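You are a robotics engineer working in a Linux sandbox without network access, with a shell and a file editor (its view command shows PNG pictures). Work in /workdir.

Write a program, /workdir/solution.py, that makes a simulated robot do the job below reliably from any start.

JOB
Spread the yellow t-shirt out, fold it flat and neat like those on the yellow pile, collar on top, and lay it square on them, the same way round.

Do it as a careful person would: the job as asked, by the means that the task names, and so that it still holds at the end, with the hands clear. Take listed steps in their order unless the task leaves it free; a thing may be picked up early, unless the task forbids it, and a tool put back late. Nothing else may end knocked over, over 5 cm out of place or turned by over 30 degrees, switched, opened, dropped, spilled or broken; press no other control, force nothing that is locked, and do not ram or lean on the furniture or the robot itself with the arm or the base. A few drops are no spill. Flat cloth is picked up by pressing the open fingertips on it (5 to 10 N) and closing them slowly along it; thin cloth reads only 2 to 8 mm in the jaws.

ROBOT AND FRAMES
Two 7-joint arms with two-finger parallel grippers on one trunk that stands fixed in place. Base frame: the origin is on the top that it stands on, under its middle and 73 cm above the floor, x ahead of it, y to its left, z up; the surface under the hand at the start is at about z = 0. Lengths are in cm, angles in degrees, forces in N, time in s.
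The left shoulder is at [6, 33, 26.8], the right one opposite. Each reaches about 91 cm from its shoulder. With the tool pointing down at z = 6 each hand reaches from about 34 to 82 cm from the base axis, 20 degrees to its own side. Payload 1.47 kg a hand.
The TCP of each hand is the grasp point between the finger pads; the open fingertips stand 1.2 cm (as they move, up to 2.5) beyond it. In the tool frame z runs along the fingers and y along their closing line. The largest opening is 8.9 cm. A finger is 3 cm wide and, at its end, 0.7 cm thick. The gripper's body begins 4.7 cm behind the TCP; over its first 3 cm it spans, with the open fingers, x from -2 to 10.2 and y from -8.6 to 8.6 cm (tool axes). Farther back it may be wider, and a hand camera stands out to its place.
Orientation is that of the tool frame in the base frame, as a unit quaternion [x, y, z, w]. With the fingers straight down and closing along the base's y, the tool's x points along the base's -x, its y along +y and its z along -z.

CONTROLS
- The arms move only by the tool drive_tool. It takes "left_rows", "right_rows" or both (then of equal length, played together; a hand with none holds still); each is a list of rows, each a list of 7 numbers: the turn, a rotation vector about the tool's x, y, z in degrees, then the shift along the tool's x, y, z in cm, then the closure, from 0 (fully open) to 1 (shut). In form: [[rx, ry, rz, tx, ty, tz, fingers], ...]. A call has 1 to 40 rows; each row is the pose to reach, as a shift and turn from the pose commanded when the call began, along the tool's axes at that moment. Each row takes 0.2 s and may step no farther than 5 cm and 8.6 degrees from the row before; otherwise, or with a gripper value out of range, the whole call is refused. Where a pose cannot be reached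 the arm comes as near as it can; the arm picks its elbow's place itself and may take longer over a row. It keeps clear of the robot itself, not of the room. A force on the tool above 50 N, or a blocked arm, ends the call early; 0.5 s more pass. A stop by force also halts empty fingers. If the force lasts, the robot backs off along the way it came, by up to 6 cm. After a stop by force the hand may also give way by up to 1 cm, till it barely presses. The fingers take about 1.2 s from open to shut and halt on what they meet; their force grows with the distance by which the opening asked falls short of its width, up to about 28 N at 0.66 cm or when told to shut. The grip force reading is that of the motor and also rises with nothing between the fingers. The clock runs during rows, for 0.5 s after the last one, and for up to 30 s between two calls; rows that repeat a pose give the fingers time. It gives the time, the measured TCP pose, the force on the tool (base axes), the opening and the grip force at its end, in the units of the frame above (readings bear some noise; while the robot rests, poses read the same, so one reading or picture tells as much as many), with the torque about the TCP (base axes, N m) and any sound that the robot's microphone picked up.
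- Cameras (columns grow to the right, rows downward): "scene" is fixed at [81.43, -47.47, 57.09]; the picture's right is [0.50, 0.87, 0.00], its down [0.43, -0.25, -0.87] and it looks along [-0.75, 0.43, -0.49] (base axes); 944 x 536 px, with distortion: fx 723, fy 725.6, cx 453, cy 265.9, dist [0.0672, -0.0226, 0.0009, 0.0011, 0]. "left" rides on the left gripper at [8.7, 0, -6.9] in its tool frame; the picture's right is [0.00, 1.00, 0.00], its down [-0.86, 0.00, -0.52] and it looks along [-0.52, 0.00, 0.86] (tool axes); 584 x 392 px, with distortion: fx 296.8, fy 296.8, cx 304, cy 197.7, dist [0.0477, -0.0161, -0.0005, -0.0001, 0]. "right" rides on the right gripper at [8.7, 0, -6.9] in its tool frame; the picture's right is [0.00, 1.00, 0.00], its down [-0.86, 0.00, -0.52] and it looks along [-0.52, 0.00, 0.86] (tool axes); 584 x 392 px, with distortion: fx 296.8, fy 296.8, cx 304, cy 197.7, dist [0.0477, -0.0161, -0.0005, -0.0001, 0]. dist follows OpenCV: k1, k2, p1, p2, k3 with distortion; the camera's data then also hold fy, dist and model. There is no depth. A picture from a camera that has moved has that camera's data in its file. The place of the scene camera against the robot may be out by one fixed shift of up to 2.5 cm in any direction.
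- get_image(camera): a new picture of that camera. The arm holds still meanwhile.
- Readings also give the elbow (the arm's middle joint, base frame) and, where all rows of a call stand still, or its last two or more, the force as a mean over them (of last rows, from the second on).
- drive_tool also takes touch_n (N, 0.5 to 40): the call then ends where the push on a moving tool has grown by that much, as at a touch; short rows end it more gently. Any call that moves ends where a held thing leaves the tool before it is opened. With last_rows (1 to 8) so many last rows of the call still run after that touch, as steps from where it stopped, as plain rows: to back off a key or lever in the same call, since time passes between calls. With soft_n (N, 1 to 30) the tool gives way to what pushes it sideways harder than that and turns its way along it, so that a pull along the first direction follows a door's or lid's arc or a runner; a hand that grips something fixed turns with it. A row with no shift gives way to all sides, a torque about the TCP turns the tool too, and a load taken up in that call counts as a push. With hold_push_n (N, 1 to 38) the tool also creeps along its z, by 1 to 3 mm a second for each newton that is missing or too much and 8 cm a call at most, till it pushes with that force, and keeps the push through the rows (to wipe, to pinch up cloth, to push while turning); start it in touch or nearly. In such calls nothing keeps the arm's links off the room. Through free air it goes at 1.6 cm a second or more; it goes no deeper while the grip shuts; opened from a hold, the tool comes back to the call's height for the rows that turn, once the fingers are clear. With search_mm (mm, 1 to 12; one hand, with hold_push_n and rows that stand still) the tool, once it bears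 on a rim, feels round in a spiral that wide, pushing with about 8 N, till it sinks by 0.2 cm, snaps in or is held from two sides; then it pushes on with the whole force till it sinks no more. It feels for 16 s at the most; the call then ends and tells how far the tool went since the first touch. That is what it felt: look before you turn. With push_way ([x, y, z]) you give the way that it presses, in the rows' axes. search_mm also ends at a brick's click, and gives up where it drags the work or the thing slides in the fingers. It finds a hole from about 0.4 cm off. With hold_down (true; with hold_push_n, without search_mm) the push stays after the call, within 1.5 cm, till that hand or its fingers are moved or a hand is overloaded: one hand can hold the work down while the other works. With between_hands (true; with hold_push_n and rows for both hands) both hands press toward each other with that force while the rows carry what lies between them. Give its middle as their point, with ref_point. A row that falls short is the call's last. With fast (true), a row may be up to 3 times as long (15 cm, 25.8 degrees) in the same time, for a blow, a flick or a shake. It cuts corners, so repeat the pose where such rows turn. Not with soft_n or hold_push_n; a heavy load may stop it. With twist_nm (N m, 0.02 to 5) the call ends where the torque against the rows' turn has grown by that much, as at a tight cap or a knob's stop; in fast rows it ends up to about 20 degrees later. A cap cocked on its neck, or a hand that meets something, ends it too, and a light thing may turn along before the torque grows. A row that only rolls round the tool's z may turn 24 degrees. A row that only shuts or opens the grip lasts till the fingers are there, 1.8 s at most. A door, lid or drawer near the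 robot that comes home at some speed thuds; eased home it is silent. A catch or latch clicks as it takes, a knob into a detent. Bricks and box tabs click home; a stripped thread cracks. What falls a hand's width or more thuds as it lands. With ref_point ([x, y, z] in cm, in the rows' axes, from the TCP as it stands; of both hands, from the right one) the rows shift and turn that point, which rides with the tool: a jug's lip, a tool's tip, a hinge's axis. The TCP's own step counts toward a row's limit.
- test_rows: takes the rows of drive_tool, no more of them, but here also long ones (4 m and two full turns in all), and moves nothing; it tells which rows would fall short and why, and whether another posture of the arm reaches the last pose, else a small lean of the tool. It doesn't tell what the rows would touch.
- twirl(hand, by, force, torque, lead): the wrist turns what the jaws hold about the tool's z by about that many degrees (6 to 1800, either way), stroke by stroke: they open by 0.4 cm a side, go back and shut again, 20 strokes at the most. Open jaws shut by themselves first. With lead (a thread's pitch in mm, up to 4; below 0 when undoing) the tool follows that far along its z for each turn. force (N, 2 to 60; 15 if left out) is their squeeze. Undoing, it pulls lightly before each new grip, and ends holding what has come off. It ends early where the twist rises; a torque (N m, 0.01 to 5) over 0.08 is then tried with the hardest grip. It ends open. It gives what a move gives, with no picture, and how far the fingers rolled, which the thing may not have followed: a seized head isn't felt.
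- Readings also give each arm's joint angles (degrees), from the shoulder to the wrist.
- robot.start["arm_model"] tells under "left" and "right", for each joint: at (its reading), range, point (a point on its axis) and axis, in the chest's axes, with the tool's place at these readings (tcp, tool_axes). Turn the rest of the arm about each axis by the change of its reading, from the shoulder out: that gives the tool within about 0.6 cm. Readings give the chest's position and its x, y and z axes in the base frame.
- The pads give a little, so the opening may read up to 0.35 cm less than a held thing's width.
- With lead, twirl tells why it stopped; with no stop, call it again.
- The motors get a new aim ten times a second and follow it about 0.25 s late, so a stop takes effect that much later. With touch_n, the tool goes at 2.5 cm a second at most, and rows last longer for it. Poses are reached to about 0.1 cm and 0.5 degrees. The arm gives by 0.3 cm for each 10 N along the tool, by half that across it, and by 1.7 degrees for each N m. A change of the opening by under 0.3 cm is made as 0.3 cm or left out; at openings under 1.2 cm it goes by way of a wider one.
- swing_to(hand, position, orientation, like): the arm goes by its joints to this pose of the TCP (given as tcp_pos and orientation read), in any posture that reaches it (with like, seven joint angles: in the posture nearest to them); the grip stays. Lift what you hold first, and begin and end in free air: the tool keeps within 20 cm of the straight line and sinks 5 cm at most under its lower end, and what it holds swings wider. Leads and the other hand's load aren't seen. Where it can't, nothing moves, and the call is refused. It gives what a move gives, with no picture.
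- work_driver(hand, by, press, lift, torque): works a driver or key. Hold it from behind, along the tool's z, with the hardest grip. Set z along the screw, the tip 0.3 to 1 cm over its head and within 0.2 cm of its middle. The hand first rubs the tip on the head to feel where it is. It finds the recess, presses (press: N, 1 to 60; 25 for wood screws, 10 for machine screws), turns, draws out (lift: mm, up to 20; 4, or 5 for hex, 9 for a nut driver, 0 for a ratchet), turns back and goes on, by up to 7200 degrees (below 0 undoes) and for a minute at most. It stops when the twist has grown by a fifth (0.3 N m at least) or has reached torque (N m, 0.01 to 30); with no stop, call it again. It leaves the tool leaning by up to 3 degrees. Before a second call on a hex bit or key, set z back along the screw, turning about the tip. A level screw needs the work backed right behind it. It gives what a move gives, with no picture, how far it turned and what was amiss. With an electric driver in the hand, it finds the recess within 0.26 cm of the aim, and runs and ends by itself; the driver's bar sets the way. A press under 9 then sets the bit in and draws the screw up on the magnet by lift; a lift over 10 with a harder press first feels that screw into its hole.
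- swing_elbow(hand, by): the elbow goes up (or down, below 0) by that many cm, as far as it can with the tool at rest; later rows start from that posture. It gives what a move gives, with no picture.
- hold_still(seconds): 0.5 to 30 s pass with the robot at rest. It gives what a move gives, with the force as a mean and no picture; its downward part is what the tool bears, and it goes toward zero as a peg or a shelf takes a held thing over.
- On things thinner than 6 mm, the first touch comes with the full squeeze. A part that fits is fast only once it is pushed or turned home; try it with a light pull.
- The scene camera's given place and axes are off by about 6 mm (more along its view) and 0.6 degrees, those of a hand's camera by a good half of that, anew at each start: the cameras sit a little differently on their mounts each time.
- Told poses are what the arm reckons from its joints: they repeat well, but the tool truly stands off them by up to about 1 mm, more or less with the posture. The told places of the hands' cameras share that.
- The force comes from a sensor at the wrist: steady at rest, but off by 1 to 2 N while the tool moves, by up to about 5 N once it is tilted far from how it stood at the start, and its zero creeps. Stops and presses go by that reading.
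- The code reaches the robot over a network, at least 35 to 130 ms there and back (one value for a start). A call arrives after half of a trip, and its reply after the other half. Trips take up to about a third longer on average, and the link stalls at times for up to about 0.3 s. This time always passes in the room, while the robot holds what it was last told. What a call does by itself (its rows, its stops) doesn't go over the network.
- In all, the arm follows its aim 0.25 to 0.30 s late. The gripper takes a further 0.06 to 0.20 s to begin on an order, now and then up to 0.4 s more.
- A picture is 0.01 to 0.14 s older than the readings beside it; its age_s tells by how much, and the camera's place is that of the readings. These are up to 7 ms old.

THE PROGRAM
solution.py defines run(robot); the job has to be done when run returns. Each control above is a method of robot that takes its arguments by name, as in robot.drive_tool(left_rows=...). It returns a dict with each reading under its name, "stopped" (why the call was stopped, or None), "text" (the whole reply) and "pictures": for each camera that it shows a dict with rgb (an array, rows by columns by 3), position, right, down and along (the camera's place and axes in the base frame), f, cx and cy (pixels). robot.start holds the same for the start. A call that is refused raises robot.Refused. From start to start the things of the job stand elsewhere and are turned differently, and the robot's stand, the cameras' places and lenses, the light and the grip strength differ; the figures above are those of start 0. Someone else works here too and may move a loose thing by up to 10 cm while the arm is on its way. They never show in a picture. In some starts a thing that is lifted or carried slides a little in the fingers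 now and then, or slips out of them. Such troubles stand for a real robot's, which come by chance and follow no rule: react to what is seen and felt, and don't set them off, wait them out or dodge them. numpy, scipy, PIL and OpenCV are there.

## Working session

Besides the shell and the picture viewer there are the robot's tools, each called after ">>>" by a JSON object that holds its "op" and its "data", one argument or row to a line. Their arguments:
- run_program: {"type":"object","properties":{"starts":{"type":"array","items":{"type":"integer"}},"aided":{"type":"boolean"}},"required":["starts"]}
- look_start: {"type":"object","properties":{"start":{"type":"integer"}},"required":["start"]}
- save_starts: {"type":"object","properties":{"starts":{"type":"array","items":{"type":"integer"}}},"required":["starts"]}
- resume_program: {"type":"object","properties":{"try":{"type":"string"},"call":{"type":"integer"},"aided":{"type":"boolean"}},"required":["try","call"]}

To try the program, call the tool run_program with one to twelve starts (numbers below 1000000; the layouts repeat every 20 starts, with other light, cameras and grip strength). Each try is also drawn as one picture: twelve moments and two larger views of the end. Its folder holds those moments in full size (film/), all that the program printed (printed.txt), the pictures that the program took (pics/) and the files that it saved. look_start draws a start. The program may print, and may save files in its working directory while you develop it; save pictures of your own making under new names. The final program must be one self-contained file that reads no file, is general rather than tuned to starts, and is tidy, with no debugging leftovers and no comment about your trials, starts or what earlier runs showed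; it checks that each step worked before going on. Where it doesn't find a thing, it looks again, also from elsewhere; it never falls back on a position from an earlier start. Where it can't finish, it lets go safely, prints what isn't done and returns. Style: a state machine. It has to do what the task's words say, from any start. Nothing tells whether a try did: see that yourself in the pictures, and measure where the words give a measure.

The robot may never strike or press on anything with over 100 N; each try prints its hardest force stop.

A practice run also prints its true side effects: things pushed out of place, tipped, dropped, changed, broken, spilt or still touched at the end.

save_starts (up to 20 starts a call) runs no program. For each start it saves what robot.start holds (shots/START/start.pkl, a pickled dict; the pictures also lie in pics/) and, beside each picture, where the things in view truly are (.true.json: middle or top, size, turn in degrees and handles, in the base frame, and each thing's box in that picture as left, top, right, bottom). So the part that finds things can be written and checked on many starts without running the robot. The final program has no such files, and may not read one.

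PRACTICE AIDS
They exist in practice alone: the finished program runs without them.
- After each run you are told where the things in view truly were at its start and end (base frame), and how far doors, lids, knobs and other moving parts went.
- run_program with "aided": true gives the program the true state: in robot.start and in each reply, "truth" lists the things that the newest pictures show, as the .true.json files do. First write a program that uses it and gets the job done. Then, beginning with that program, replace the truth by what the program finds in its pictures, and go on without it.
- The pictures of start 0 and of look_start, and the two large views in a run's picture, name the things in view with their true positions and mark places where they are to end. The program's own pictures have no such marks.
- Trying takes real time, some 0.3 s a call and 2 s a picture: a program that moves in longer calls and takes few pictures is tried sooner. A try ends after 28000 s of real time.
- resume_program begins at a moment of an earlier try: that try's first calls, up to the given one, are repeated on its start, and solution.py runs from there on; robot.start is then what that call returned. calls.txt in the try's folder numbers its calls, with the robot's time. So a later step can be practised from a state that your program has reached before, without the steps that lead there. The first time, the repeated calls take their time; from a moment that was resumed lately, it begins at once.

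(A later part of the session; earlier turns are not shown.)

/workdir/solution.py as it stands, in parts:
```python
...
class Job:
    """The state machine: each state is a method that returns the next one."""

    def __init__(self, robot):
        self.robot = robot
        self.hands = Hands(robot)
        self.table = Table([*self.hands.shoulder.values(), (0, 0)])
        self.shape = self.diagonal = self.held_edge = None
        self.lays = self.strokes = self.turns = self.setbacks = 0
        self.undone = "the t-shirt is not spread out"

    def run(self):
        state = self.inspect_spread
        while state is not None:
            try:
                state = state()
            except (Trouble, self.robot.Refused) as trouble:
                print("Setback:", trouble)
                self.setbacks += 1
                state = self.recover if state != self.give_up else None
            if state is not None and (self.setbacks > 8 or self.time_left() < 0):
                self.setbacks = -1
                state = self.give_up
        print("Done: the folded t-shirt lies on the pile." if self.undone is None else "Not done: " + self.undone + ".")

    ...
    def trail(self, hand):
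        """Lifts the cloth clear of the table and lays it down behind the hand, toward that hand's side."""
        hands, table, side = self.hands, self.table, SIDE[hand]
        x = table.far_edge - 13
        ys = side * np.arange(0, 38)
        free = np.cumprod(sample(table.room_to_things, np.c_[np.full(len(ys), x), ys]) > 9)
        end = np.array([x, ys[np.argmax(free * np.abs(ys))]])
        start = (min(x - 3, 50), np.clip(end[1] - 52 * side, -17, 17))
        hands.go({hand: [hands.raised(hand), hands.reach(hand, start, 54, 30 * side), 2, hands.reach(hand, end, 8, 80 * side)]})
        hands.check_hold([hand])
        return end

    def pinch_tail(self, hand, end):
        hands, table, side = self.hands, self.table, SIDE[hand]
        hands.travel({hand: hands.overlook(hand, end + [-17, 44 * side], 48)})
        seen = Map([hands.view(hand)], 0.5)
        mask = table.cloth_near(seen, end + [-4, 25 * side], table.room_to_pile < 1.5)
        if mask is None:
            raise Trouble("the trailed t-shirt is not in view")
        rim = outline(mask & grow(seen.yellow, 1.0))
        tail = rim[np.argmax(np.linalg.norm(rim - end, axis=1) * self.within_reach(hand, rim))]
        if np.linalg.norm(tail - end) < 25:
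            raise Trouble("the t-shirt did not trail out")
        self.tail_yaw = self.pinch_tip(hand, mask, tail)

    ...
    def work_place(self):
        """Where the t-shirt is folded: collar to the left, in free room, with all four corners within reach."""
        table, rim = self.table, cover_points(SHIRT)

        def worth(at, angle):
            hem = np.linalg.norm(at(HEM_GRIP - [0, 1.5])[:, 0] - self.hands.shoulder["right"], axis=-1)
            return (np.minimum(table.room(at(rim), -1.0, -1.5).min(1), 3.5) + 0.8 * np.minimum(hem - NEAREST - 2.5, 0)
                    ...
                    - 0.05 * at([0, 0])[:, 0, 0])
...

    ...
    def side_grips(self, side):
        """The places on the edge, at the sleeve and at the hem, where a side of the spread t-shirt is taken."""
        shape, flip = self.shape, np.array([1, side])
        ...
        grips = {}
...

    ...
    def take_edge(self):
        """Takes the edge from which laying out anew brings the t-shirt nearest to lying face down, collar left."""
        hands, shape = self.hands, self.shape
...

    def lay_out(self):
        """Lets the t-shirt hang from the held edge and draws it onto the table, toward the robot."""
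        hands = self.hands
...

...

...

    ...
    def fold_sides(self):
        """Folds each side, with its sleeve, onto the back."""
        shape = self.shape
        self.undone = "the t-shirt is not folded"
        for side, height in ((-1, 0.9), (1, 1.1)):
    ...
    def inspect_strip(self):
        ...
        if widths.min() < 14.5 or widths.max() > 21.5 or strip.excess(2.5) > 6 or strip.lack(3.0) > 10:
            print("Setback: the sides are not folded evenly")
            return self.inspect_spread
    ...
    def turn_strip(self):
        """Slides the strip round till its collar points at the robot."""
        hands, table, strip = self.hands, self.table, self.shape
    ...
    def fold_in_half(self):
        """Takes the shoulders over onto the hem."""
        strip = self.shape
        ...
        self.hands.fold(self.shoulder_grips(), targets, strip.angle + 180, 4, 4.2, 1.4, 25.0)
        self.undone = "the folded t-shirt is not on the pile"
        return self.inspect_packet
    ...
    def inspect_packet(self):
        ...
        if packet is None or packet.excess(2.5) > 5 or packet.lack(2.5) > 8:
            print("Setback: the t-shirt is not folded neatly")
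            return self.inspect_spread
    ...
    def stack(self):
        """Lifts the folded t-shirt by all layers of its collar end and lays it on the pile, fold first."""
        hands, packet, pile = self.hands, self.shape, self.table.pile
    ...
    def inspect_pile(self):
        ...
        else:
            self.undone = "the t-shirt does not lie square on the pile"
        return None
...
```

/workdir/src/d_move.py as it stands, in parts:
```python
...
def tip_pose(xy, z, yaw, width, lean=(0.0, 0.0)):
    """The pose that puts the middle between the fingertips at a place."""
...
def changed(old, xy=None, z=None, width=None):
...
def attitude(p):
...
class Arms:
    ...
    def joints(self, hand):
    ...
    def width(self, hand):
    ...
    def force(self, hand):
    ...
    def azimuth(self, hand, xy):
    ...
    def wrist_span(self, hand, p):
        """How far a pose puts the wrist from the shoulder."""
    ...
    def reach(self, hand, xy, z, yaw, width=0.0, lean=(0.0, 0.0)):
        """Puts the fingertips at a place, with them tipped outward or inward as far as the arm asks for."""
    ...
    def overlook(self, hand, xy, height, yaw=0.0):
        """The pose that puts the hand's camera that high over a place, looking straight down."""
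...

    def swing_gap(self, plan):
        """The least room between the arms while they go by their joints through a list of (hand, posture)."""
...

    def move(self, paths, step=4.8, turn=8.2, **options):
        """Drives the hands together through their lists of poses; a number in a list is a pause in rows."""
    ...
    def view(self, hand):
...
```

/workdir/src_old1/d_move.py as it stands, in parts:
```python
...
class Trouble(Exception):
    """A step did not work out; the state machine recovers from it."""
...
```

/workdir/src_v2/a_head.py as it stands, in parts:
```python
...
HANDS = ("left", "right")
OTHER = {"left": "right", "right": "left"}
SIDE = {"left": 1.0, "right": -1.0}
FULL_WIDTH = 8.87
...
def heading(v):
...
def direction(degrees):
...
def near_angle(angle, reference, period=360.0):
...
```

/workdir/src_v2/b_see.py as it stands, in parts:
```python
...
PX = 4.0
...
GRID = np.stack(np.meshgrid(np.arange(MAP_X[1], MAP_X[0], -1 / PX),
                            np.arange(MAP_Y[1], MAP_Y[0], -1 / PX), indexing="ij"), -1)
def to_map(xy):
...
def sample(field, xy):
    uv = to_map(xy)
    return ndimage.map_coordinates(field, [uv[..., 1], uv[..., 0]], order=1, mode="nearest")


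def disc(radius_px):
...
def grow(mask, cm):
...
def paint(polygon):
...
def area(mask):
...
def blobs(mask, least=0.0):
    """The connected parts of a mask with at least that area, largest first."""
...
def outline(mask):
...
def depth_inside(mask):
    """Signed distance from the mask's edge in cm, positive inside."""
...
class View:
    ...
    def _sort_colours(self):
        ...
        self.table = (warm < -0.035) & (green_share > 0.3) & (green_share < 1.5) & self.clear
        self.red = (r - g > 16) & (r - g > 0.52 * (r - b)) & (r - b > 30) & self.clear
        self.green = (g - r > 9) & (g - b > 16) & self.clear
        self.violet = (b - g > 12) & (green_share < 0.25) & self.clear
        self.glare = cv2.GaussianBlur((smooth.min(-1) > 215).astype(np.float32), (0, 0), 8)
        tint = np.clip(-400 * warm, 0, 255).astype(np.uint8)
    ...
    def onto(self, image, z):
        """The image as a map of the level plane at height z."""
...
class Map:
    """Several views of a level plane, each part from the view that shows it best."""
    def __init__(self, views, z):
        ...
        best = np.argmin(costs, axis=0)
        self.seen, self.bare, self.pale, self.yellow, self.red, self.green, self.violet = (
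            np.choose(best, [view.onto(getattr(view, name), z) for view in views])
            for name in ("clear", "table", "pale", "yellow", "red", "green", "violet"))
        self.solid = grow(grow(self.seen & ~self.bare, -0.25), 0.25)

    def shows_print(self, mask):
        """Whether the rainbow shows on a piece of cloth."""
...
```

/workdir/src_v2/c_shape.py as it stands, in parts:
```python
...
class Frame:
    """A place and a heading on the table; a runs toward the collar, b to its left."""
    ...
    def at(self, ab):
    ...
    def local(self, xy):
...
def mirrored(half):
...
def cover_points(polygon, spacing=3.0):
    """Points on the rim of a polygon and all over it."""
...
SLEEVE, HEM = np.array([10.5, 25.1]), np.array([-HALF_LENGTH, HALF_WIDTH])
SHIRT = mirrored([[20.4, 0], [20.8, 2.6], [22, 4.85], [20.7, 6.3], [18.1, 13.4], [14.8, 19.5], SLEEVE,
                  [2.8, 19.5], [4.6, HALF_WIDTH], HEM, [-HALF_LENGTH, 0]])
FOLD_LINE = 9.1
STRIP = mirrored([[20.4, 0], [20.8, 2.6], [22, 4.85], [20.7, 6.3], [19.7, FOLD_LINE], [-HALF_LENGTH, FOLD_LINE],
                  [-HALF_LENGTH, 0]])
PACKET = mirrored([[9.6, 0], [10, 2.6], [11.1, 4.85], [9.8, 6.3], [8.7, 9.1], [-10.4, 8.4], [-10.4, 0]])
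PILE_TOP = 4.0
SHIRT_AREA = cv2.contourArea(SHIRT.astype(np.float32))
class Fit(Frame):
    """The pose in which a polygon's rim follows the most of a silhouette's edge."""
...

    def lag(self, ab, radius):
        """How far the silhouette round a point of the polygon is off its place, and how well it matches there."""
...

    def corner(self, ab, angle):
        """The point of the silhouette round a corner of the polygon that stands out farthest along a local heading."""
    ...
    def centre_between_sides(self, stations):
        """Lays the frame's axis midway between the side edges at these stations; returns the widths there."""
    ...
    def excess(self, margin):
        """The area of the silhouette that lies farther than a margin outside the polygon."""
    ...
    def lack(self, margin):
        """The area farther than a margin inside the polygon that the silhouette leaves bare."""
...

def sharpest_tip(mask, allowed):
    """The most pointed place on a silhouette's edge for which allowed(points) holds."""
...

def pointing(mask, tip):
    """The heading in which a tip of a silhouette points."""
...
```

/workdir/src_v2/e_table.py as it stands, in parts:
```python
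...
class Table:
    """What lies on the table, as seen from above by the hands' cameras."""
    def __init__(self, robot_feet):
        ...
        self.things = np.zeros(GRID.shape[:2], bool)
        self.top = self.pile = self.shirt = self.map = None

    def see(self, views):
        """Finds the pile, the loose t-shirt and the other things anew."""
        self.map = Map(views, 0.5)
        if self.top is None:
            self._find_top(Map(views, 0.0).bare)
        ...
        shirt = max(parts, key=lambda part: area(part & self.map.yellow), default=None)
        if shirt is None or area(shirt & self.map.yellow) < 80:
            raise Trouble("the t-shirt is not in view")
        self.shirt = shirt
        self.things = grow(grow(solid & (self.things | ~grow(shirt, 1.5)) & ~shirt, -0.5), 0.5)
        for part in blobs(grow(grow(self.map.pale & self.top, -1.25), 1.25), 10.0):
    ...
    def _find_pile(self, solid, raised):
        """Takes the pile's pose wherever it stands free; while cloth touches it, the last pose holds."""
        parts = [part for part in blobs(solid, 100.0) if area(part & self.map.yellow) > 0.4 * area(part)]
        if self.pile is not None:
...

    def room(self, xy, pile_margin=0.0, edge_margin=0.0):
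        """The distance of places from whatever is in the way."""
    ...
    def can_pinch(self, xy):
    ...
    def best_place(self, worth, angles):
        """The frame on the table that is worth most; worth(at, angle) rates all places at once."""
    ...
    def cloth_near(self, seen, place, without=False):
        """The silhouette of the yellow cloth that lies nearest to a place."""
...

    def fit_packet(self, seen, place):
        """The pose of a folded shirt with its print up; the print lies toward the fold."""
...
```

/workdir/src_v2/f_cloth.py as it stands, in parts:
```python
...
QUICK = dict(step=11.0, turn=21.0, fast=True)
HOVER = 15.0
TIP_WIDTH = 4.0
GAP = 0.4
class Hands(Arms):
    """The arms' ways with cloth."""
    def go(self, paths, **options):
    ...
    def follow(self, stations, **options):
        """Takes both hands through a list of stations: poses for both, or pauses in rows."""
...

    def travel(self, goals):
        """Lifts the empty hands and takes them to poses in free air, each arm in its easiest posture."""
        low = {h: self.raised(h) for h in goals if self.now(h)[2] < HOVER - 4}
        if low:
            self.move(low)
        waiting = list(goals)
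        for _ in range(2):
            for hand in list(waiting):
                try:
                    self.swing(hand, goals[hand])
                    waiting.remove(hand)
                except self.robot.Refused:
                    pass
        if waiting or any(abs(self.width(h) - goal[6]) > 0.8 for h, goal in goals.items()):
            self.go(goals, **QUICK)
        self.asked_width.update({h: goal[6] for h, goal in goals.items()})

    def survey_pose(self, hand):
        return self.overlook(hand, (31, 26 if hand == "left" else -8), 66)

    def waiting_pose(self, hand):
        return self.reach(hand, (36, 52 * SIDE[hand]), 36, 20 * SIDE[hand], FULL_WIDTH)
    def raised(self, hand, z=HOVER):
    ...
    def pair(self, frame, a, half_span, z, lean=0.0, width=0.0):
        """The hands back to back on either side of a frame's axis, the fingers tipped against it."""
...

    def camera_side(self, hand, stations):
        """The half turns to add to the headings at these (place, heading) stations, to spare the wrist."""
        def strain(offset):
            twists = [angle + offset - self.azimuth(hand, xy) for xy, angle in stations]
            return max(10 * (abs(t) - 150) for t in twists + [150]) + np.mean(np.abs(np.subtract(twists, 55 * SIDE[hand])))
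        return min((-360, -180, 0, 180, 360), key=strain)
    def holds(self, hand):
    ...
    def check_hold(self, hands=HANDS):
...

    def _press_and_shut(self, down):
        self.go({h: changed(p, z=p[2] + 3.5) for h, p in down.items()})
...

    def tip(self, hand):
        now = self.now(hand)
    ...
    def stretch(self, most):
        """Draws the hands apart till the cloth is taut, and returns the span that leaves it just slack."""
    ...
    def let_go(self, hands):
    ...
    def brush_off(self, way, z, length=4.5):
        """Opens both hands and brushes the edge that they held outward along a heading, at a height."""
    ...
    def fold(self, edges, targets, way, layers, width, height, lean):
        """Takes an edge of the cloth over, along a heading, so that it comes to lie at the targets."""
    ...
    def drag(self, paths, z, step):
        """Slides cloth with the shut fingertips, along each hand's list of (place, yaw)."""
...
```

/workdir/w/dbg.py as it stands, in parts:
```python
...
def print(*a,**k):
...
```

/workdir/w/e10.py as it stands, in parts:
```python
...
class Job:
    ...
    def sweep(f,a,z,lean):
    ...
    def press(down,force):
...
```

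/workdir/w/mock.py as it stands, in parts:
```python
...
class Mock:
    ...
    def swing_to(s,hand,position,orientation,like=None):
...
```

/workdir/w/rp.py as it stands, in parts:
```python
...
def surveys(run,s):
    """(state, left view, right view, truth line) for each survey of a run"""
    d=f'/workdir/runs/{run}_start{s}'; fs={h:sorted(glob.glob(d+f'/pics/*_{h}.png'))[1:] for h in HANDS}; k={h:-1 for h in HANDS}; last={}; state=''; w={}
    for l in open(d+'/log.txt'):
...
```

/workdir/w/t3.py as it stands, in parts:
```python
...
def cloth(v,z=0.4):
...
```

```bash
cd /workdir; python3 - <<'EOF'
def sub(p,old,new,count=1):
    s=open(p).read(); assert old in s,(p,old); open(p,'w').write(s.replace(old,new) if count==0 else s.replace(old,new,count))
def between(p,a,b,new):
    s=open(p).read(); i=s.index(a); j=s.index(b,i) if b else len(s); open(p,'w').write(s[:i]+new+s[j:])
p='src/b_see.py'
between(p,'        self.red = (r - g','        self.glare','''        red = (r - g > 16) & (r - g > 0.52 * (r - b)) & (r - b > 30)
        violet = (b - g > 12) & (green_share < 0.25)
        self.rainbow = (red | violet) & self.clear
''')
between(p,'        self.seen, self.bare, self.pale','        self.solid','''        self.seen, self.bare, self.pale, self.yellow, self.rainbow = (
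            np.choose(best, [view.onto(getattr(view, name), z) for view in views])
            for name in ("clear", "table", "pale", "yellow", "rainbow"))
''')
between(p,'    def shows_print',None,'''    def print_on(self, mask):
        """The places where the rainbow shows on a piece of cloth, or None."""
        rainbow = self.rainbow & grow(mask, -1.0)
        return GRID[rainbow] if area(rainbow) > 3.0 else None


''')
p='src/c_shape.py'
between(p,'    def lag(self','    def corner(','')
between(p,'def sharpest_tip','def pointing','''def tips_of(mask):
    """The pointed places on a silhouette's edge as (place, bluntness), the sharpest first; a straight edge has 0.5."""
    edge = outline(mask)
    kernel = disc(3 * PX).astype(np.float32)
    bluntness = sample(cv2.filter2D(mask.astype(np.float32), -1, kernel / kernel.sum()), edge)
    tips = []
    for k in np.argsort(bluntness):
        if bluntness[k] < 0.48 and all(np.linalg.norm(edge[k] - place) > 5.0 for place, _ in tips):
            tips.append((edge[k], float(bluntness[k])))
    return tips


''')
p='src/d_move.py'
between(p,'    def swing_gap','    def move(self','''    def gap_at(self, poses):
        return self.gap({h: self.chain[h].posture(p) for h, p in poses.items()})

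    def order(self, goals):
        """Groups of hands to move one after the other, so that the arms keep best clear of each other."""
        ways = {h: [self.joints(h)] + [self.chain[h].posture(p) if h in goals else self.joints(h)
                                       for p in np.linspace(self.now(h), goals.get(h, self.now(h)), 5)[1:]] for h in HANDS}
        gaps = np.array([[self.gap({"left": a, "right": b}) for b in ways["right"]] for a in ways["left"]])
        plans = [(min(gaps.diagonal()) + 3, [HANDS]), (min(*gaps[:, 0], *gaps[-1]), [["left"], ["right"]]),
                 (min(*gaps[0], *gaps[:, -1]), [["right"], ["left"]])]
        return max(plans, key=lambda plan: min(plan[0], 12))[1]

    def ease(self, hand):
        """Brings an arm into its easiest posture for the pose that it has."""
        now = self.now(hand)
        posture = self.chain[hand].posture(now)
        if (np.abs(posture - self.joints(hand))[[2, 4]].max() > 20
                and self.gap({hand: posture, OTHER[hand]: self.joints(OTHER[hand])}) > 3):
            try:
                self.state = self.robot.swing_to(hand=hand, position=now[:3].tolist(),
                                                 orientation=attitude(now).as_quat().tolist(), like=posture.tolist())
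            except self.robot.Refused:
                pass

''')
p='src/e_table.py'
between(p,'        parts = [part for part in blobs(solid, 100.0)','    def room(self','''        parts = [part for part in blobs(solid, 250.0)
                 if area(part) < 600 and area(part & self.map.yellow) > 0.4 * area(part)
                 and (self.pile is None or np.linalg.norm(GRID[part].mean(0) - self.pile.origin) < 13)]
        fits = [(self.fit_packet(raised, part), part) for part in parts]
        fits = [(fit, part) for fit, part in fits if fit and fit.share > 0.55]
        if fits:
            self.pile, part = max(fits, key=lambda pair: pair[0].share)
            self.things |= part
        elif self.pile is None:
            raise Trouble("the yellow pile is not in view")

''')
between(p,'    def fit_packet',None,'''    def fit_packet(self, seen, region):
        """The pose of the folded shirt that lies in a region with its print up; the print lies toward the fold."""
        mask = self.cloth_near(seen, GRID[region].mean(0), ~grow(region, 3.0))
        rainbow = None if mask is None else seen.print_on(mask)
        if rainbow is None:
            return None
        return Fit(mask, PACKET, heading(GRID[mask].mean(0) - rainbow.mean(0)) + np.arange(-40, 41, 4))


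''')
p='src/f_cloth.py'
between(p,'    def travel(self','    def waiting_pose','''    def travel(self, goals):
        """Lifts the empty hands and takes them to poses in free air, each arm in its easiest posture."""
        low = {h: self.raised(h) for h in goals if self.now(h)[2] < HOVER - 4}
        if low:
            self.move(low)
        groups = [{h: goals[h] for h in group if h in goals} for group in self.order(goals)]
        if not all([self.move(group, **QUICK) for group in groups if group]):
            for hand in goals:
                self.ease(hand)
                self.move({hand: goals[hand]})
            self.go(goals)
        for hand in goals:
            self.ease(hand)

    def survey_pose(self, hand):
        return self.overlook(hand, (35, 24) if hand == "left" else (31, -8), 66)

''')
sub(p,'max(10 * (abs(t) - 150) for t in twists + [150])','max(10 * (abs(t) - 140) for t in twists + [140])')
between(p,'    def _press_and_shut','    def tip(self','''    def press(self, down, force=7.5):
        """Sets the fingertips down at these poses, with about that force."""
        self.go({h: changed(p, z=p[2] + 3.5) for h, p in down.items()})
        rest = {h: self.force(h)[2] for h in down}
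        self.go({h: [changed(p, z=p[2] + 1.2), p, 1] for h, p in down.items()})
        for _ in range(3):
            error = {h: self.force(h)[2] - rest[h] - force for h in down}
            if max(map(abs, error.values())) < 4.0:
                break
            self.go({h: [changed(self.now(h), z=self.now(h)[2] + np.clip(e / 25, -0.35, 0.6)), 1]
                     for h, e in error.items()})

    def shut(self, sweeps):
        """Shuts the hands while each moves by its sweep."""
        now = {h: self.now(h) for h in sweeps}
        shares = (0.25, 0.5, 0.7, 1.0) if np.any(list(sweeps.values())) else ()
        if shares:
            self.go({h: [changed(p, xy=p[:2] + u * sweeps[h], width=max(p[6] * (1 - u), 1.3)) for u in shares]
                     for h, p in now.items()})
        self.go({h: changed(self.now(h), width=0.0) for h in sweeps})

    def _pinch(self, down, inward, sweep=0.0, least=0.08):
        """Pinches at these poses; a hand that catches too little tries again farther in. Returns how far."""
        self.travel({h: self.reach(h, p[:2], HOVER - 2, p[3], p[6], p[4:6]) for h, p in down.items()})
        deeper = {h: 0.0 for h in down}
        for attempt in range(3):
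            empty = [h for h in down if attempt == 0 or self.width(h) < least]
            if not empty:
                break
            if attempt:
                self.go({h: changed(self.now(h), width=down[h][6]) for h in empty})
                self.go({h: [changed(self.now(h), z=down[h][2] + 4), changed(down[h], z=down[h][2] + 4)] for h in empty})
                deeper.update({h: 0.8 * attempt for h in empty})
            self.press({h: changed(down[h], xy=down[h][:2] + deeper[h] * inward[h]) for h in empty})
            self.shut({h: sweep * inward[h] for h in empty})
        self.check_hold(down)
        return deeper

    def pinch_pose(self, hand, xy, z, yaw, width, lean=(0.0, 0.0)):
        """Both fingertips on the table; at the end of the arm's reach the hand tips about its closing line."""
        away = direction(yaw) * np.sign(direction(yaw) @ (xy - self.shoulder[hand]))
        for extra in range(0, 15, 2):
            p = tip_pose(xy, z + 1.5 * np.sin(np.radians(extra)), yaw, width, lean + extra * away)
            if self.wrist_span(hand, p) < 63.5:
                break
        return p

    def pinch_tips(self, tips):
        """Pinches across a tip of the cloth, given for each hand as (place, outward heading, yaw)."""
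        self._pinch({h: self.pinch_pose(h, xy, 0.05, yaw, TIP_WIDTH) for h, (xy, _, yaw) in tips.items()},
                    {h: -direction(out) for h, (_, out, _) in tips.items()})

    def pinch_edges(self, edges, layers, width, **options):
        """Gathers an edge of the cloth, given for each hand as (place, outward heading, yaw), between the pads.

        The outer finger stands on the table and the inner one on the cloth. Returns the length gathered.
        """
        tilt = 1.5 + 1.2 * layers
        z = (width / 2 + 0.7) * np.sin(np.radians(tilt)) - 0.1 - 0.03 * layers
        down = {h: self.pinch_pose(h, xy + (GAP - width / 2) * direction(out), z, yaw, width, -tilt * direction(out))
                for h, (xy, out, yaw) in edges.items()}
        deeper = self._pinch(down, {h: -direction(out) for h, (_, out, _) in edges.items()}, **options)
        return {h: width - GAP + deeper[h] for h in edges}

    def pinch_top(self, hand, xy, z):
        """Pinches whatever cloth lies uppermost at a place, no lower than a height."""
        above = self.reach(hand, xy, z + 10, self.azimuth(hand, xy) + 55 * SIDE[hand], 6.0)
        self.travel({hand: above})
        self.move({hand: changed(above, z=above[2] - 10)}, step=0.5, touch_n=6.0)
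        self.shut({hand: np.zeros(2)})
        self.check_hold([hand])

''')
EOF
cat > src/g_job.py <<'EOF'
# ---------------------------------------------------------------- the job

TIME_LIMIT = 1400.0
TIME_TO_START_OVER = 600.0
NEAREST, FARTHEST = 21.5, 71.0
TIP_INSET = 2.2
EDGE_WIDTH = 3.4
EDGE_BITE = EDGE_WIDTH - GAP
HEM_GRIP = HEM + [1.9, 0.0]
SLEEVE_GRIP = SLEEVE - [0.5, 0.4]
EDGE_LENGTH = 32.5
SLEEVE_RISE = 5.0
HALF_SPAN = 7.0


class Job:
    """The state machine: each state is a method that returns the next one."""

    def __init__(self, robot):
        self.robot = robot
        self.hands = Hands(robot)
        self.table = Table([*self.hands.shoulder.values(), (0, 0)])
        self.shape = self.holder = self.held_edge = None
        self.released = []
        self.trails = self.tip_lays = self.lays = self.turns = self.setbacks = 0
        self.undone = "the t-shirt is not spread out"

    def run(self):
        state = self.inspect_spread
        while state is not None and self.setbacks < 12 and self.time_left() > 0:
            try:
                state = state()
            except (Trouble, self.robot.Refused) as trouble:
                print("Setback:", trouble)
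                self.setbacks += 1
                state = self.recover
        if state is not None:
            self.give_up()
        print("Done: the folded t-shirt lies on the pile." if self.undone is None else "Not done: " + self.undone + ".")

    def time_left(self):
        return TIME_LIMIT - self.hands.state["clock"]

    def survey(self):
        """Pictures of the table from above; after a look that showed too little, from another place."""
        shift = [(0, 0), (6, 4), (4, -5)][self.table.failed_looks % 3]
        self.hands.travel({h: self.hands.survey_pose(h, shift) for h in HANDS})
        return [self.hands.view(h) for h in HANDS]

    def look(self):
        views = self.survey()
        self.table.see(views)
        return views

    def within_reach(self, hand, xy):
        radius = np.linalg.norm(xy - self.hands.shoulder[hand], axis=-1)
        return (radius > NEAREST) & (radius < FARTHEST)

    # ------------------------------------------------------------ spreading

    def inspect_spread(self):
        self.undone = "the t-shirt is not spread out"
        self.look()
        table = self.table
        if table.shirt is None:
            return self.clear_pile
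        openness = area(table.shirt) / SHIRT_AREA
        if openness < 0.72:
            return self.take_tips if openness > 0.35 else self.draw_out
        self.shape = Fit(table.shirt, SHIRT)
        if table.map.print_on(table.shirt) is not None or not self.lies_foldable():
            return self.take_edge
        least_open, most_flaw = (0.93, 1.0) if self.lays < 3 else (0.9, 1.5) if self.lays < 5 else (0.86, 2.5)
        if openness < least_open or max(self.flaw(side) for side in (1, -1)) > most_flaw:
            return self.take_edge
        return self.fold_sides

    def draw_out(self):
        """Takes the t-shirt by its sharpest tip."""
        hands, table = self.hands, self.table
        self.trails = 0
        for hand in HANDS:
            for tip, _ in tips_of(table.shirt):
                if self.within_reach(hand, tip) and table.can_pinch(tip):
                    hands.travel({OTHER[hand]: hands.waiting_pose(OTHER[hand])})
                    self.pinch_tip(hand, table.shirt, tip)
                    return self.trail_out
        return self.take_middle

    def take_middle(self):
        """Takes the t-shirt where it is thickest, when none of its tips can be had."""
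        hands, shirt = self.hands, self.table.shirt
        place = GRID[shirt][np.argmax(depth_inside(shirt)[shirt])]
        self.holder = min(HANDS, key=lambda h: abs(hands.radius(h, place) - 45))
        hands.travel({OTHER[self.holder]: hands.waiting_pose(OTHER[self.holder])})
        hands.pinch_top(self.holder, place, -0.3)
        return self.trail_out

    def clear_pile(self):
        """Takes up a t-shirt that lies amiss on the pile."""
        hands, pile = self.hands, self.table.pile
        self.trails = 0
        self.holder = "left" if self.within_reach("left", pile.origin) else "right"
        hands.travel({OTHER[self.holder]: hands.waiting_pose(OTHER[self.holder])})
        hands.pinch_top(self.holder, pile.origin, PILE_TOP)
        return self.trail_out

    def pinch_tip(self, hand, mask, tip):
        out = near_angle(pointing(mask, tip), 90 * SIDE[hand])
        spot = tip - TIP_INSET * direction(out)
        yaw = out + self.hands.camera_side(hand, [(spot, out), ((30, 20 * SIDE[hand]), 90 * SIDE[hand])])
        self.hands.pinch_tips({hand: (spot, out, yaw)})
        self.holder = hand

    def trail_out(self):
        """Trails the cloth over the table and takes its tail with the other hand, till two far corners are held."""
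        hands, hand = self.hands, self.holder
        self.tip_lays = self.lays = 0
        end = self.trail(hand)
        mask, tail = self.find_tail(OTHER[hand], end)
        self.trails += 1
        long = np.linalg.norm(tail - end) > (37 if self.trails < 2 else 27)
        if not long:
            hands.let_go([hand])
            hands.travel({hand: hands.waiting_pose(hand)})
            if self.trails > 3:
                raise Trouble("the t-shirt does not trail out")
        self.pinch_tip(OTHER[hand], mask, tail)
        return self.lay_diagonal if long else self.trail_out

    def trail(self, hand):
        """Lifts the cloth clear of the table and lays it down behind the hand, toward that hand's side."""
        hands, table, side = self.hands, self.table, SIDE[hand]
        x = table.far_edge - 13
        ys = side * np.arange(0, 38)
        free = np.cumprod(sample(table.room_to_things, np.c_[np.full(len(ys), x), ys]) > 9)
        end = np.array([x, ys[np.argmax(free * np.abs(ys))]])
        start = (min(x - 3, 50), np.clip(end[1] - 52 * side, -17, 17))
        yaw = hands.sideways(hand)
        high = hands.raised(hand, 36 if sample(table.room_to_pile, hands.tip(hand)[:2]) < 2 else HOVER)
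        hands.go({hand: [high, hands.reach(hand, start, 54, yaw - 60 * side), 2, hands.reach(hand, end, 8, yaw - 10 * side)]})
        hands.check_hold([hand])
        return end

    def find_tail(self, hand, end):
        hands, table, side = self.hands, self.table, SIDE[hand]
        hands.travel({hand: hands.overlook(hand, end + [-17, 44 * side], 48)})
        seen = Map([hands.view(hand)], 0.5)
        mask = table.cloth_near(seen, end + [-4, 25 * side], table.room_to_pile < 1.5)
        if mask is None or not (mask & seen.yellow).any():
            raise Trouble("the trailed t-shirt is not in view")
        rim = outline(mask & grow(seen.yellow, 1.0))
        worth = np.linalg.norm(rim - end, axis=1) * self.within_reach(hand, rim) * table.can_pinch(rim)
        if not worth.any():
            raise Trouble("the tail of the t-shirt is out of reach")
        return mask, rim[np.argmax(worth)]

    def lay_diagonal(self):
        """Stretches the two held corners apart and lays what hangs between them down, with its free corners in front."""
        hands, table = self.hands, self.table
        yaws = {h: hands.sideways(h) for h in HANDS}

        def line(frame, span, z):
            return {h: hands.reach(h, frame.at([0, SIDE[h] * span / 2]), z, yaws[h] + frame.angle) for h in HANDS}

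        middle = (hands.now("left")[1] + hands.now("right")[1]) / 2
        hands.follow([{h: hands.raised(h, 10) for h in HANDS},
                      line(Frame((table.far_edge - 36, np.clip(middle, -8, 4)), 0), hands.span() - 2, 42), 1])
        span = hands.stretch(54)
        box = cover_points(mirrored([[7, 0], [7, span / 2 + 3], [-12, span / 2 + 1], [-29, 10], [-29, 0]]))
        goal = table.best_place(lambda at, angle: np.minimum(table.room(at(box), -3, 0).min(1), 3) - 0.02 * abs(angle)
                                + 0.02 * at([0, 0])[:, 0, 0] - 0.03 * np.abs(at([0, 0])[:, 0, 1] + 5), range(-10, 11, 5))
        start = Frame((max(goal.origin[0] - 40, 25), np.clip(goal.origin[1], -6, 3)), 0)
        hands.follow([line(start, span, 33), 1, line(goal, span, 3.2)])
        hands.check_hold()
        self.released = [hands.tip(h)[:2] for h in HANDS]
        hands.let_go(HANDS)
        return self.inspect_spread

    def take_tips(self):
        """Takes two tips that lie as far apart as the corners of a side; tips that were just held are second choice."""
        hands, table = self.hands, self.table
        place = self.work_place()
        goals = self.side_goals(Frame(place.origin + [1, 2], place.angle))
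        tips = [(xy, bluntness + 0.3 * any(np.linalg.norm(xy - held) < 7 for held in self.released))
                for xy, bluntness in tips_of(table.shirt) if bluntness < 0.41 and table.can_pinch(xy)]
        pairs = [(abs(np.linalg.norm(a - b) - EDGE_LENGTH) + 12 * (cost_a + cost_b) + abs(a[0] - b[0]) / 10, a, b)
                 for a, cost_a in tips for b, cost_b in tips
                 if abs(np.linalg.norm(a - b) - EDGE_LENGTH) < 7 and a[1] > b[1] - 5]
        for _, left, right in sorted(pairs, key=lambda pair: pair[0]) if self.tip_lays < 2 else []:
            line = heading(goals["left"] - goals["right"])
            turn = line - near_angle(heading(left - right), 90)
            finals = {"left": line, "right": line - 180}
            outs = {h: near_angle(pointing(table.shirt, xy), finals[h] - turn) for h, xy in zip(HANDS, (left, right))}
            spots = {h: xy - TIP_INSET * direction(outs[h]) for h, xy in zip(HANDS, (left, right))}
            offsets = self.wrists(spots, outs, goals, finals)
            if offsets:
                self.tip_lays += 1
                hands.pinch_tips({h: (spots[h], outs[h], outs[h] + offsets[h]) for h in HANDS})
                self.held_edge = goals, {h: finals[h] + offsets[h] for h in HANDS}, 30.5
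                return self.lay_out
        return self.draw_out

    def wrists(self, spots, yaws, goals, final_yaws):
        """The half turns to add to each hand's yaw to take two spots to their goals; None if they cannot be taken."""
        hands = self.hands
        if not all(self.within_reach(h, spots[h]) for h in HANDS):
            return None
        offsets = {h: hands.camera_side(h, [(spots[h], yaws[h]), (goals[h], final_yaws[h])]) for h in HANDS}
        gap = hands.gap_at({h: tip_pose(spots[h], 0, yaws[h] + offsets[h], TIP_WIDTH) for h in HANDS})
        return offsets if gap > 1.0 else None

    def work_place(self):
        """Where the t-shirt is folded: collar to the left, in free room, with all four corners within reach."""
        table, rim, shoulder = self.table, cover_points(SHIRT), self.hands.shoulder

        def worth(at, angle):
            near_hem = np.linalg.norm(at(HEM_GRIP - [0, 1.3])[:, 0] - shoulder["right"], axis=-1)
            far_sleeve = np.linalg.norm(at((SLEEVE_GRIP - [0, 1.3]) * [1, -1])[:, 0] - shoulder["left"], axis=-1)
            margins = [table.room(at(rim), -1.5, 0.5).min(1), near_hem - NEAREST, FARTHEST - 1 - far_sleeve,
                       at(SLEEVE)[:, 0, 0] - 9]
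            return np.minimum(np.min(margins, axis=0), 4.0) - 0.03 * abs(angle - 95) - 0.02 * at([0, 0])[:, 0, 0]
        return table.best_place(worth, range(83, 116, 4))

    @staticmethod
    def side_goals(place):
        return {"left": place.at(SLEEVE_GRIP - [0, EDGE_BITE]), "right": place.at(HEM_GRIP - [0, EDGE_BITE])}

    def side_grips(self, side):
        """The places on the edge, at the sleeve and at the hem, where a side of the spread t-shirt is taken."""
        shape, flip = self.shape, np.array([1, side])
        sleeve = shape.local(shape.corner(SLEEVE * flip, 82 * side)) + [-0.5, -5 * side]
        hem = shape.local(shape.corner(HEM * flip, 135 * side)) + [1.9, -5 * side]
        grips = {}
        for hand, inside in (("left", sleeve), ("right", hem)):
            edge = shape.edge(shape.at(inside), shape.angle + 90 * side)
            overhang = np.clip(1.2 - sample(self.table.room_to_edge, edge), 0.0, 1.0)
            grips[hand] = edge - 2.0 * overhang * side * shape.axes[1]
        return grips

    def hem_grips(self):
        shape = self.shape
        edges = [shape.edge(shape.at(shape.local(shape.corner(HEM * [1, side], 135 * side)) + [5, -1.9 * side]),
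                            shape.angle + 180) for side in (1, -1)]
        return [dict(zip(HANDS, edges)), dict(zip(HANDS, edges[::-1]))]

    def can_take(self, grips, out):
        spots = {h: xy - 1.3 * direction(out) for h, xy in grips.items()}
        return (abs(near_angle(heading(grips["left"] - grips["right"]) - 90, 0)) < 112
                and all(self.within_reach(h, xy) and sample(self.table.room_to_pile, xy) > 1.5
                        and sample(self.table.room_to_things, xy) > 2.0 for h, xy in spots.items()))

    def lies_foldable(self):
        return (abs(self.shape.angle - 95) < 30
                and all(self.can_take(self.side_grips(side), self.shape.angle + 90 * side) for side in (1, -1)))

    def flaw(self, side):
        """How much is amiss at a side's two corners; up to 1 they fold well."""
        shape, flip = self.shape, np.array([1, side])
        return max(np.linalg.norm(shape.corner(SLEEVE * flip, 82 * side) - shape.at(SLEEVE * flip)) / 5.0,
                   np.linalg.norm(shape.corner(HEM * flip, 135 * side) - shape.at(HEM * flip)) / 3.5)

    def take_edge(self):
        """Takes the edge from which laying out anew brings the t-shirt nearest to lying face down, collar left."""
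        hands, shape = self.hands, self.shape
        face_up = self.table.map.print_on(shape.mask) is not None
        place = self.work_place()
        goals = self.side_goals(place)
        choices = [((face_up == (side == 1)) + 1.8 * np.clip(self.flaw(side), 0.6, 2.0) + 3 * (face_up and side == 1),
                    self.side_grips(side), shape.angle + 90 * side, goals, place.angle + 90) for side in (1, -1)]
        across = Frame((goals["left"] + goals["right"]) / 2 + [0, 3], 15)
        choices += [(10.0, grips, shape.angle + 180, {h: across.at([0, 14.2 * SIDE[h]]) for h in HANDS}, 195.0)
                    for grips in self.hem_grips()]
        for _, grips, out, goals, final_out in sorted(choices, key=lambda choice: choice[0]) if self.lays < 8 else []:
            line = goals["left"] - goals["right"]
            turn = near_angle(heading(line), 90) - near_angle(heading(grips["left"] - grips["right"]), 90)
            final = near_angle(final_out, out + turn, 180) + 90
            offsets = self.can_take(grips, out) and self.wrists(
                {h: grips[h] - 1.3 * direction(out) for h in HANDS}, dict.fromkeys(HANDS, out + 90), goals,
                dict.fromkeys(HANDS, final))
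            if offsets:
                self.lays += 1
                hands.pinch_edges({h: (grips[h], out, out + 90 + offsets[h]) for h in HANDS}, 2, EDGE_WIDTH)
                self.held_edge = goals, {h: final + offsets[h] for h in HANDS}, float(np.linalg.norm(line))
                return self.lay_out
        return self.take_tips if self.lays < 8 else self.draw_out

    def lay_out(self):
        """Lets the t-shirt hang from the held edge and draws it onto the table, toward the robot."""
        hands = self.hands
        goals, yaws, most = self.held_edge
        line = Frame((goals["left"] + goals["right"]) / 2, heading(goals["left"] - goals["right"]) - 90)
        way = Frame(line.origin, line.angle - np.degrees(np.arctan(SLEEVE_RISE / most)))

        def edge(ahead, z, span):
            level = np.sqrt(span ** 2 - SLEEVE_RISE ** 2)
            return {h: hands.reach(h, way.at([ahead, SIDE[h] * level / 2]), z + SIDE[h] * SLEEVE_RISE / 2, yaws[h])
                    for h in HANDS}

        hands.follow([{h: hands.raised(h, 9) for h in HANDS}, edge(28, 49, min(hands.span() - 0.5, most)), 1])
        hands.check_hold()
        span = hands.stretch(most)
        down = {h: hands.reach(h, line.at([0, SIDE[h] * span / 2]), 1.6, yaws[h]) for h in HANDS}
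        hands.follow([edge(47, 45.5, span), 4, edge(8.5, 6.5, span), down], step=4.2)
        hands.check_hold()
        self.released = [hands.tip(h)[:2] for h in HANDS]
        hands.brush_off(line.angle + 165, 0.8, 3.5)
        return self.inspect_spread

    # ------------------------------------------------------------ folding

    def fold_sides(self):
        """Folds each side, with its sleeve, onto the back."""
        shape = self.shape
        self.undone = "the t-shirt is not folded"
        for side, height in ((-1, 0.9), (1, 1.1)):
            edges, targets = self.side_grips(side), {}
            for hand, nominal in (("left", SLEEVE_GRIP), ("right", HEM_GRIP)):
                a, b = shape.local(edges[hand])
                targets[hand] = shape.at([a, side * (2 * FOLD_LINE - (abs(b) + nominal[1]) / 2)])
            self.hands.fold(edges, targets, shape.angle - 90 * side, 2, EDGE_WIDTH, height, 12.0)
        self.turns = 0
        return self.inspect_strip

    def inspect_strip(self):
        self.look()
        if self.table.shirt is None:
            raise Trouble("the t-shirt is not in view")
        self.shape = strip = Fit(self.table.shirt, STRIP, self.shape.angle + np.arange(-24, 25, 4))
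        widths = strip.centre_between_sides([14, 4, -8, -18])
        if widths.min() < 15 or widths.max() > 21 or strip.excess(2.2) > 5 or strip.lack(3.0) > 10:
            print("Setback: the sides are not folded evenly")
            return self.draw_out
        if abs(near_angle(strip.angle - 175, 0)) < 22 and self.can_take(self.shoulder_grips(), strip.angle):
            return self.fold_in_half
        if self.turns >= 3:
            print("Setback: the t-shirt does not turn")
            return self.draw_out
        return self.turn_strip

    def strip_place(self):
        """Where the strip is folded in half: its collar toward the robot, in free room and within reach."""
        table, rim = self.table, cover_points(STRIP)

        def worth(at, angle):
            margins = [np.linalg.norm(at([19, -HALF_SPAN * SIDE[h]])[:, 0] - self.hands.shoulder[h], axis=-1) - NEAREST - 1
                       for h in HANDS] + [table.room(at(rim), 1, 0).min(1)]
            return (np.minimum(np.min(margins, axis=0), 3) - 0.03 * abs(angle - 172)
                    - 0.1 * np.linalg.norm(at([0, 0])[:, 0] - [40, -5], axis=-1))
        return table.best_place(worth, range(164, 185, 4))

    def turn_strip(self):
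        """Slides the strip round till its collar points at the robot."""
        hands, strip, goal = self.hands, self.shape, self.strip_place()
        turn = near_angle(goal.angle - strip.angle, 0)
        shares = np.linspace(0, 1, 5 + int(abs(turn) / 4))
        frames = [Frame(strip.origin + (goal.origin - strip.origin) * u, strip.angle + turn * u) for u in shares]
        paths = {}
        for hand, a in (("left", 14.0), ("right", -15.0)):
            site = [a, 6.5 * np.sign(strip.local(frames[1].at([a, 0]))[1])]
            path = [(frame.at(site), strip.angle + turn * u) for frame, u in zip(frames, shares)]
            offset = hands.camera_side(hand, [path[0], path[-1]])
            paths[hand] = [(xy, yaw + offset) for xy, yaw in path]
        hands.drag(paths, 0.45, 2.0)
        self.turns += 1
        self.shape = goal
        return self.inspect_strip

    def shoulder_grips(self):
        strip = self.shape
        return {h: strip.edge(strip.at([10, -HALF_SPAN * SIDE[h]]), strip.angle) for h in HANDS}

    def fold_in_half(self):
        """Takes the shoulders over onto the hem."""
        strip = self.shape
        hem = np.median([strip.local(strip.edge(strip.at([-10, b]), strip.angle + 180))[0] for b in (-7, -5, 0, 5, 7)])
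        targets = {h: strip.at([hem + 0.9, -HALF_SPAN * SIDE[h]]) for h in HANDS}
        self.hands.fold(self.shoulder_grips(), targets, strip.angle + 180, 4, 4.2, 1.4, 25.0)
        self.undone = "the folded t-shirt is not on the pile"
        return self.inspect_packet

    # ------------------------------------------------------------ stacking

    def inspect_packet(self):
        views = self.look()
        table = self.table
        if table.shirt is None:
            raise Trouble("the t-shirt is not in view")
        self.shape = packet = table.fit_packet(Map(views, 1.2), table.shirt)
        if packet is not None:
            packet.centre_between_sides([-7, -2, 3, 6])
        if packet is None or packet.excess(2.0) > 4 or packet.lack(2.5) > 5:
            print("Setback: the t-shirt is not folded neatly")
            return self.draw_out
        return self.stack

    def stack(self):
        """Lifts the folded t-shirt by all layers of its collar end and lays it on the pile, fold first."""
        hands, packet, pile = self.hands, self.shape, self.table.pile
        half = HALF_SPAN - 0.2
        edges = {h: packet.edge(packet.at([0, half * SIDE[h]]), packet.angle) for h in HANDS}
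        bite = hands.pinch_edges({h: (edges[h] + 0.2 * packet.axes[0], packet.angle, packet.angle + 90 * SIDE[h])
                                  for h in HANDS}, 8, 4.5, sweep=1.5, least=0.4)
        held = np.mean([packet.local(edges[h])[0] - bite[h] for h in HANDS]) + 1.0
        hands.follow([hands.pair(packet, a, half, z, 10) for a, z in ((held, 6), (-3, 16), (-7, 25))], step=2.5)
        hands.check_hold()
        half = HALF_SPAN
        hands.follow([hands.pair(pile, -7, half, 26, 30), hands.pair(pile, -9, half, 24, 35), 3], step=2.5)
        hands.check_hold()
        hands.follow([hands.pair(pile, a, half, PILE_TOP + z, lean)
                      for a, z, lean in ((-9, 17.5, 35), (-1, 10.5, 35), (held, 2.6, 30))] + [1], step=1.6)
        hands.brush_off(pile.angle, PILE_TOP + 3.2)
        return self.inspect_pile

    def inspect_pile(self):
        table, pile = self.table, self.table.pile
        seen = Map(self.survey(), PILE_TOP + 1.5)
        self.shape = top = table.fit_packet(seen, grow(paint(pile.at(PACKET)), 6.0))
        if (top is not None and np.linalg.norm(top.origin - pile.origin) < 2.0
                and abs(near_angle(top.angle - pile.angle, 0)) < 10 and top.excess(2.5) < 5):
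            self.undone = None
            return None
        self.undone = "the t-shirt does not lie square on the pile"
        return self.clear_pile if self.time_left() > TIME_TO_START_OVER else None

    # ------------------------------------------------------------ setbacks

    def put_down(self):
        """Opens the hands, but for one that alone bears the t-shirt aloft; returns that one.

        Cloth that hangs from both hands is first lowered onto the middle of the table.
        """
        hands = self.hands
        bearing = [h for h in HANDS if hands.holds(h) and hands.now(h)[2] > 12]
        if len(bearing) == 2:
            shift = np.array([38, -8]) - (hands.tip("left") + hands.tip("right"))[:2] / 2
            hands.move({h: [hands.reach(h, hands.tip(h)[:2] + shift + [ahead, 0], z, hands.now(h)[3])
                            for ahead, z in ((8, max(hands.tip(h)[2], 25)), (0, 5))] for h in HANDS})
            bearing = []
        hands.move({h: changed(hands.now(h), width=FULL_WIDTH if bearing else TIP_WIDTH) for h in HANDS if h not in bearing})
        return bearing[0] if bearing else None

    def recover(self):
        hands = self.hands
        self.holder = self.put_down()
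        if self.holder is None:
            return self.inspect_spread
        other = OTHER[self.holder]
        hands.move({other: hands.waiting_pose(other)}, step=2.0, touch_n=15.0)
        hands.travel({other: hands.waiting_pose(other)})
        self.trails = 0
        return self.trail_out

    def give_up(self):
        """Lays down what is still held and takes the hands clear."""
        hands = self.hands
        try:
            hand = self.put_down()
            if hand is not None:
                hands.move({OTHER[hand]: hands.waiting_pose(OTHER[hand])})
                hands.move({hand: [hands.reach(hand, (42, -8), z, hands.now(hand)[3]) for z in (50, 8)]})
                hands.let_go([hand])
            hands.travel({h: hands.survey_pose(h) for h in HANDS})
        except (Trouble, self.robot.Refused) as trouble:
            print("Setback:", trouble)


def run(robot):
    Job(robot).run()
EOF
python3 - <<'EOF'
def sub(p,old,new):
    s=open(p).read(); assert old in s,(p,old); open(p,'w').write(s.replace(old,new,1))
import os; os.chdir('/workdir')
sub('src/b_see.py','''    uv = to_map(xy)
    return ndimage.map_coordinates(field, [uv[..., 1], uv[..., 0]], order=1, mode="nearest")''','''    uv = to_map(xy)
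    values = ndimage.map_coordinates(field, uv.reshape(-1, 2).T[::-1], order=1, mode="nearest")
    return values.reshape(uv.shape[:-1])''')
sub('src/f_cloth.py','''    def survey_pose(self, hand):
        return self.overlook(hand, (35, 24) if hand == "left" else (31, -8), 66)
''','''    def survey_pose(self, hand, shift=(0, 0)):
        return self.overlook(hand, np.add((35, 24) if hand == "left" else (31, -8), shift), 66 - shift[0])
''')
sub('src/f_cloth.py','''    def camera_side(''','''    def sideways(self, hand):
        """The yaw along the base's y that is nearest to the hand's own."""
        return 90.0 if self.now(hand)[3] > 0 else -90.0

    def camera_side(''')
p='src/e_table.py'
sub(p,'''        self.top = self.pile = self.shirt = self.map = None
''','''        self.top = self.pile = self.shirt = self.map = None
        self.failed_looks = 0
''')
sub(p,'''        """Finds the pile, the loose t-shirt and the other things anew."""
''','''        """Finds the pile, the loose t-shirt and the other things anew."""
        self.failed_looks += 1
''')
sub(p,'''        if shirt is None or area(shirt & self.map.yellow) < 80:
            raise Trouble("the t-shirt is not in view")
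        self.shirt = shirt
''','''        if shirt is None or area(shirt & self.map.yellow) < 60:
            self.shirt = None
            return
        self.shirt, self.failed_looks = shirt, 0
''')
EOF
cat src/e_table.py | sed -n 1,50p
```

```text
# ---------------------------------------------------------------- the table

class Table:
    """What lies on the table, as seen from above by the hands' cameras."""

    def __init__(self, robot_feet):
        self.feet = np.any([np.linalg.norm(GRID - foot, axis=-1) < 7.5 for foot in robot_feet], axis=0)
        self.things = np.zeros(GRID.shape[:2], bool)
        self.top = self.pile = self.shirt = self.map = None
        self.failed_looks = 0

    def see(self, views):
        """Finds the pile, the loose t-shirt and the other things anew."""
        self.failed_looks += 1
        self.map = Map(views, 0.5)
        if self.top is None:
            self._find_top(Map(views, 0.0).bare)
        solid = self.map.solid & grow(self.top, -0.5) & ~self.feet
        self._find_pile(solid, Map(views, PILE_TOP))
        parts = blobs(ndimage.binary_fill_holes(solid) & ~grow(self.things, 0.5), 2.0)
        shirt = max(parts, key=lambda part: area(part & self.map.yellow), default=None)
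        if shirt is None or area(shirt & self.map.yellow) < 60:
            self.shirt = None
            return
        self.shirt, self.failed_looks = shirt, 0
        self.things = grow(grow(solid & (self.things | ~grow(shirt, 1.5)) & ~shirt, -0.5), 0.5)
        for part in blobs(grow(grow(self.map.pale & self.top, -1.25), 1.25), 10.0):
            if area(part) < 60 and not (part & grow(shirt, 1.0)).any():
                self.things |= part
        on_pile = grow(paint(self.pile.at(PACKET)), 1.0)
        self.room_to_pile = -depth_inside(on_pile)
        self.room_to_things = -depth_inside(self.things & ~grow(on_pile, 4.0))
        self.room_to_feet = -depth_inside(self.feet)

    def _find_top(self, bare):
        parts = blobs(grow(bare, -0.75), 1000.0)
        if not parts:
            raise Trouble("the table is not in view")
        self.top = paint(cv2.convexHull(outline(grow(parts[0], 0.75)).astype(np.float32))[:, 0])
        self.room_to_edge = depth_inside(self.top)
        self.far_edge = float(GRID[..., 0][self.top & (np.abs(GRID[..., 1]) < 5)].max())

    def _find_pile(self, solid, raised):
        """Takes the pile's pose wherever it stands free; while cloth touches it, the last pose holds."""
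        parts = [part for part in blobs(solid, 250.0)
                 if area(part) < 600 and area(part & self.map.yellow) > 0.4 * area(part)
                 and (self.pile is None or np.linalg.norm(GRID[part].mean(0) - self.pile.origin) < 13)]
        fits = [(self.fit_packet(raised, part), part) for part in parts]
        fits = [(fit, part) for fit, part in fits if fit and fit.share > 0.55]
        if fits:
```

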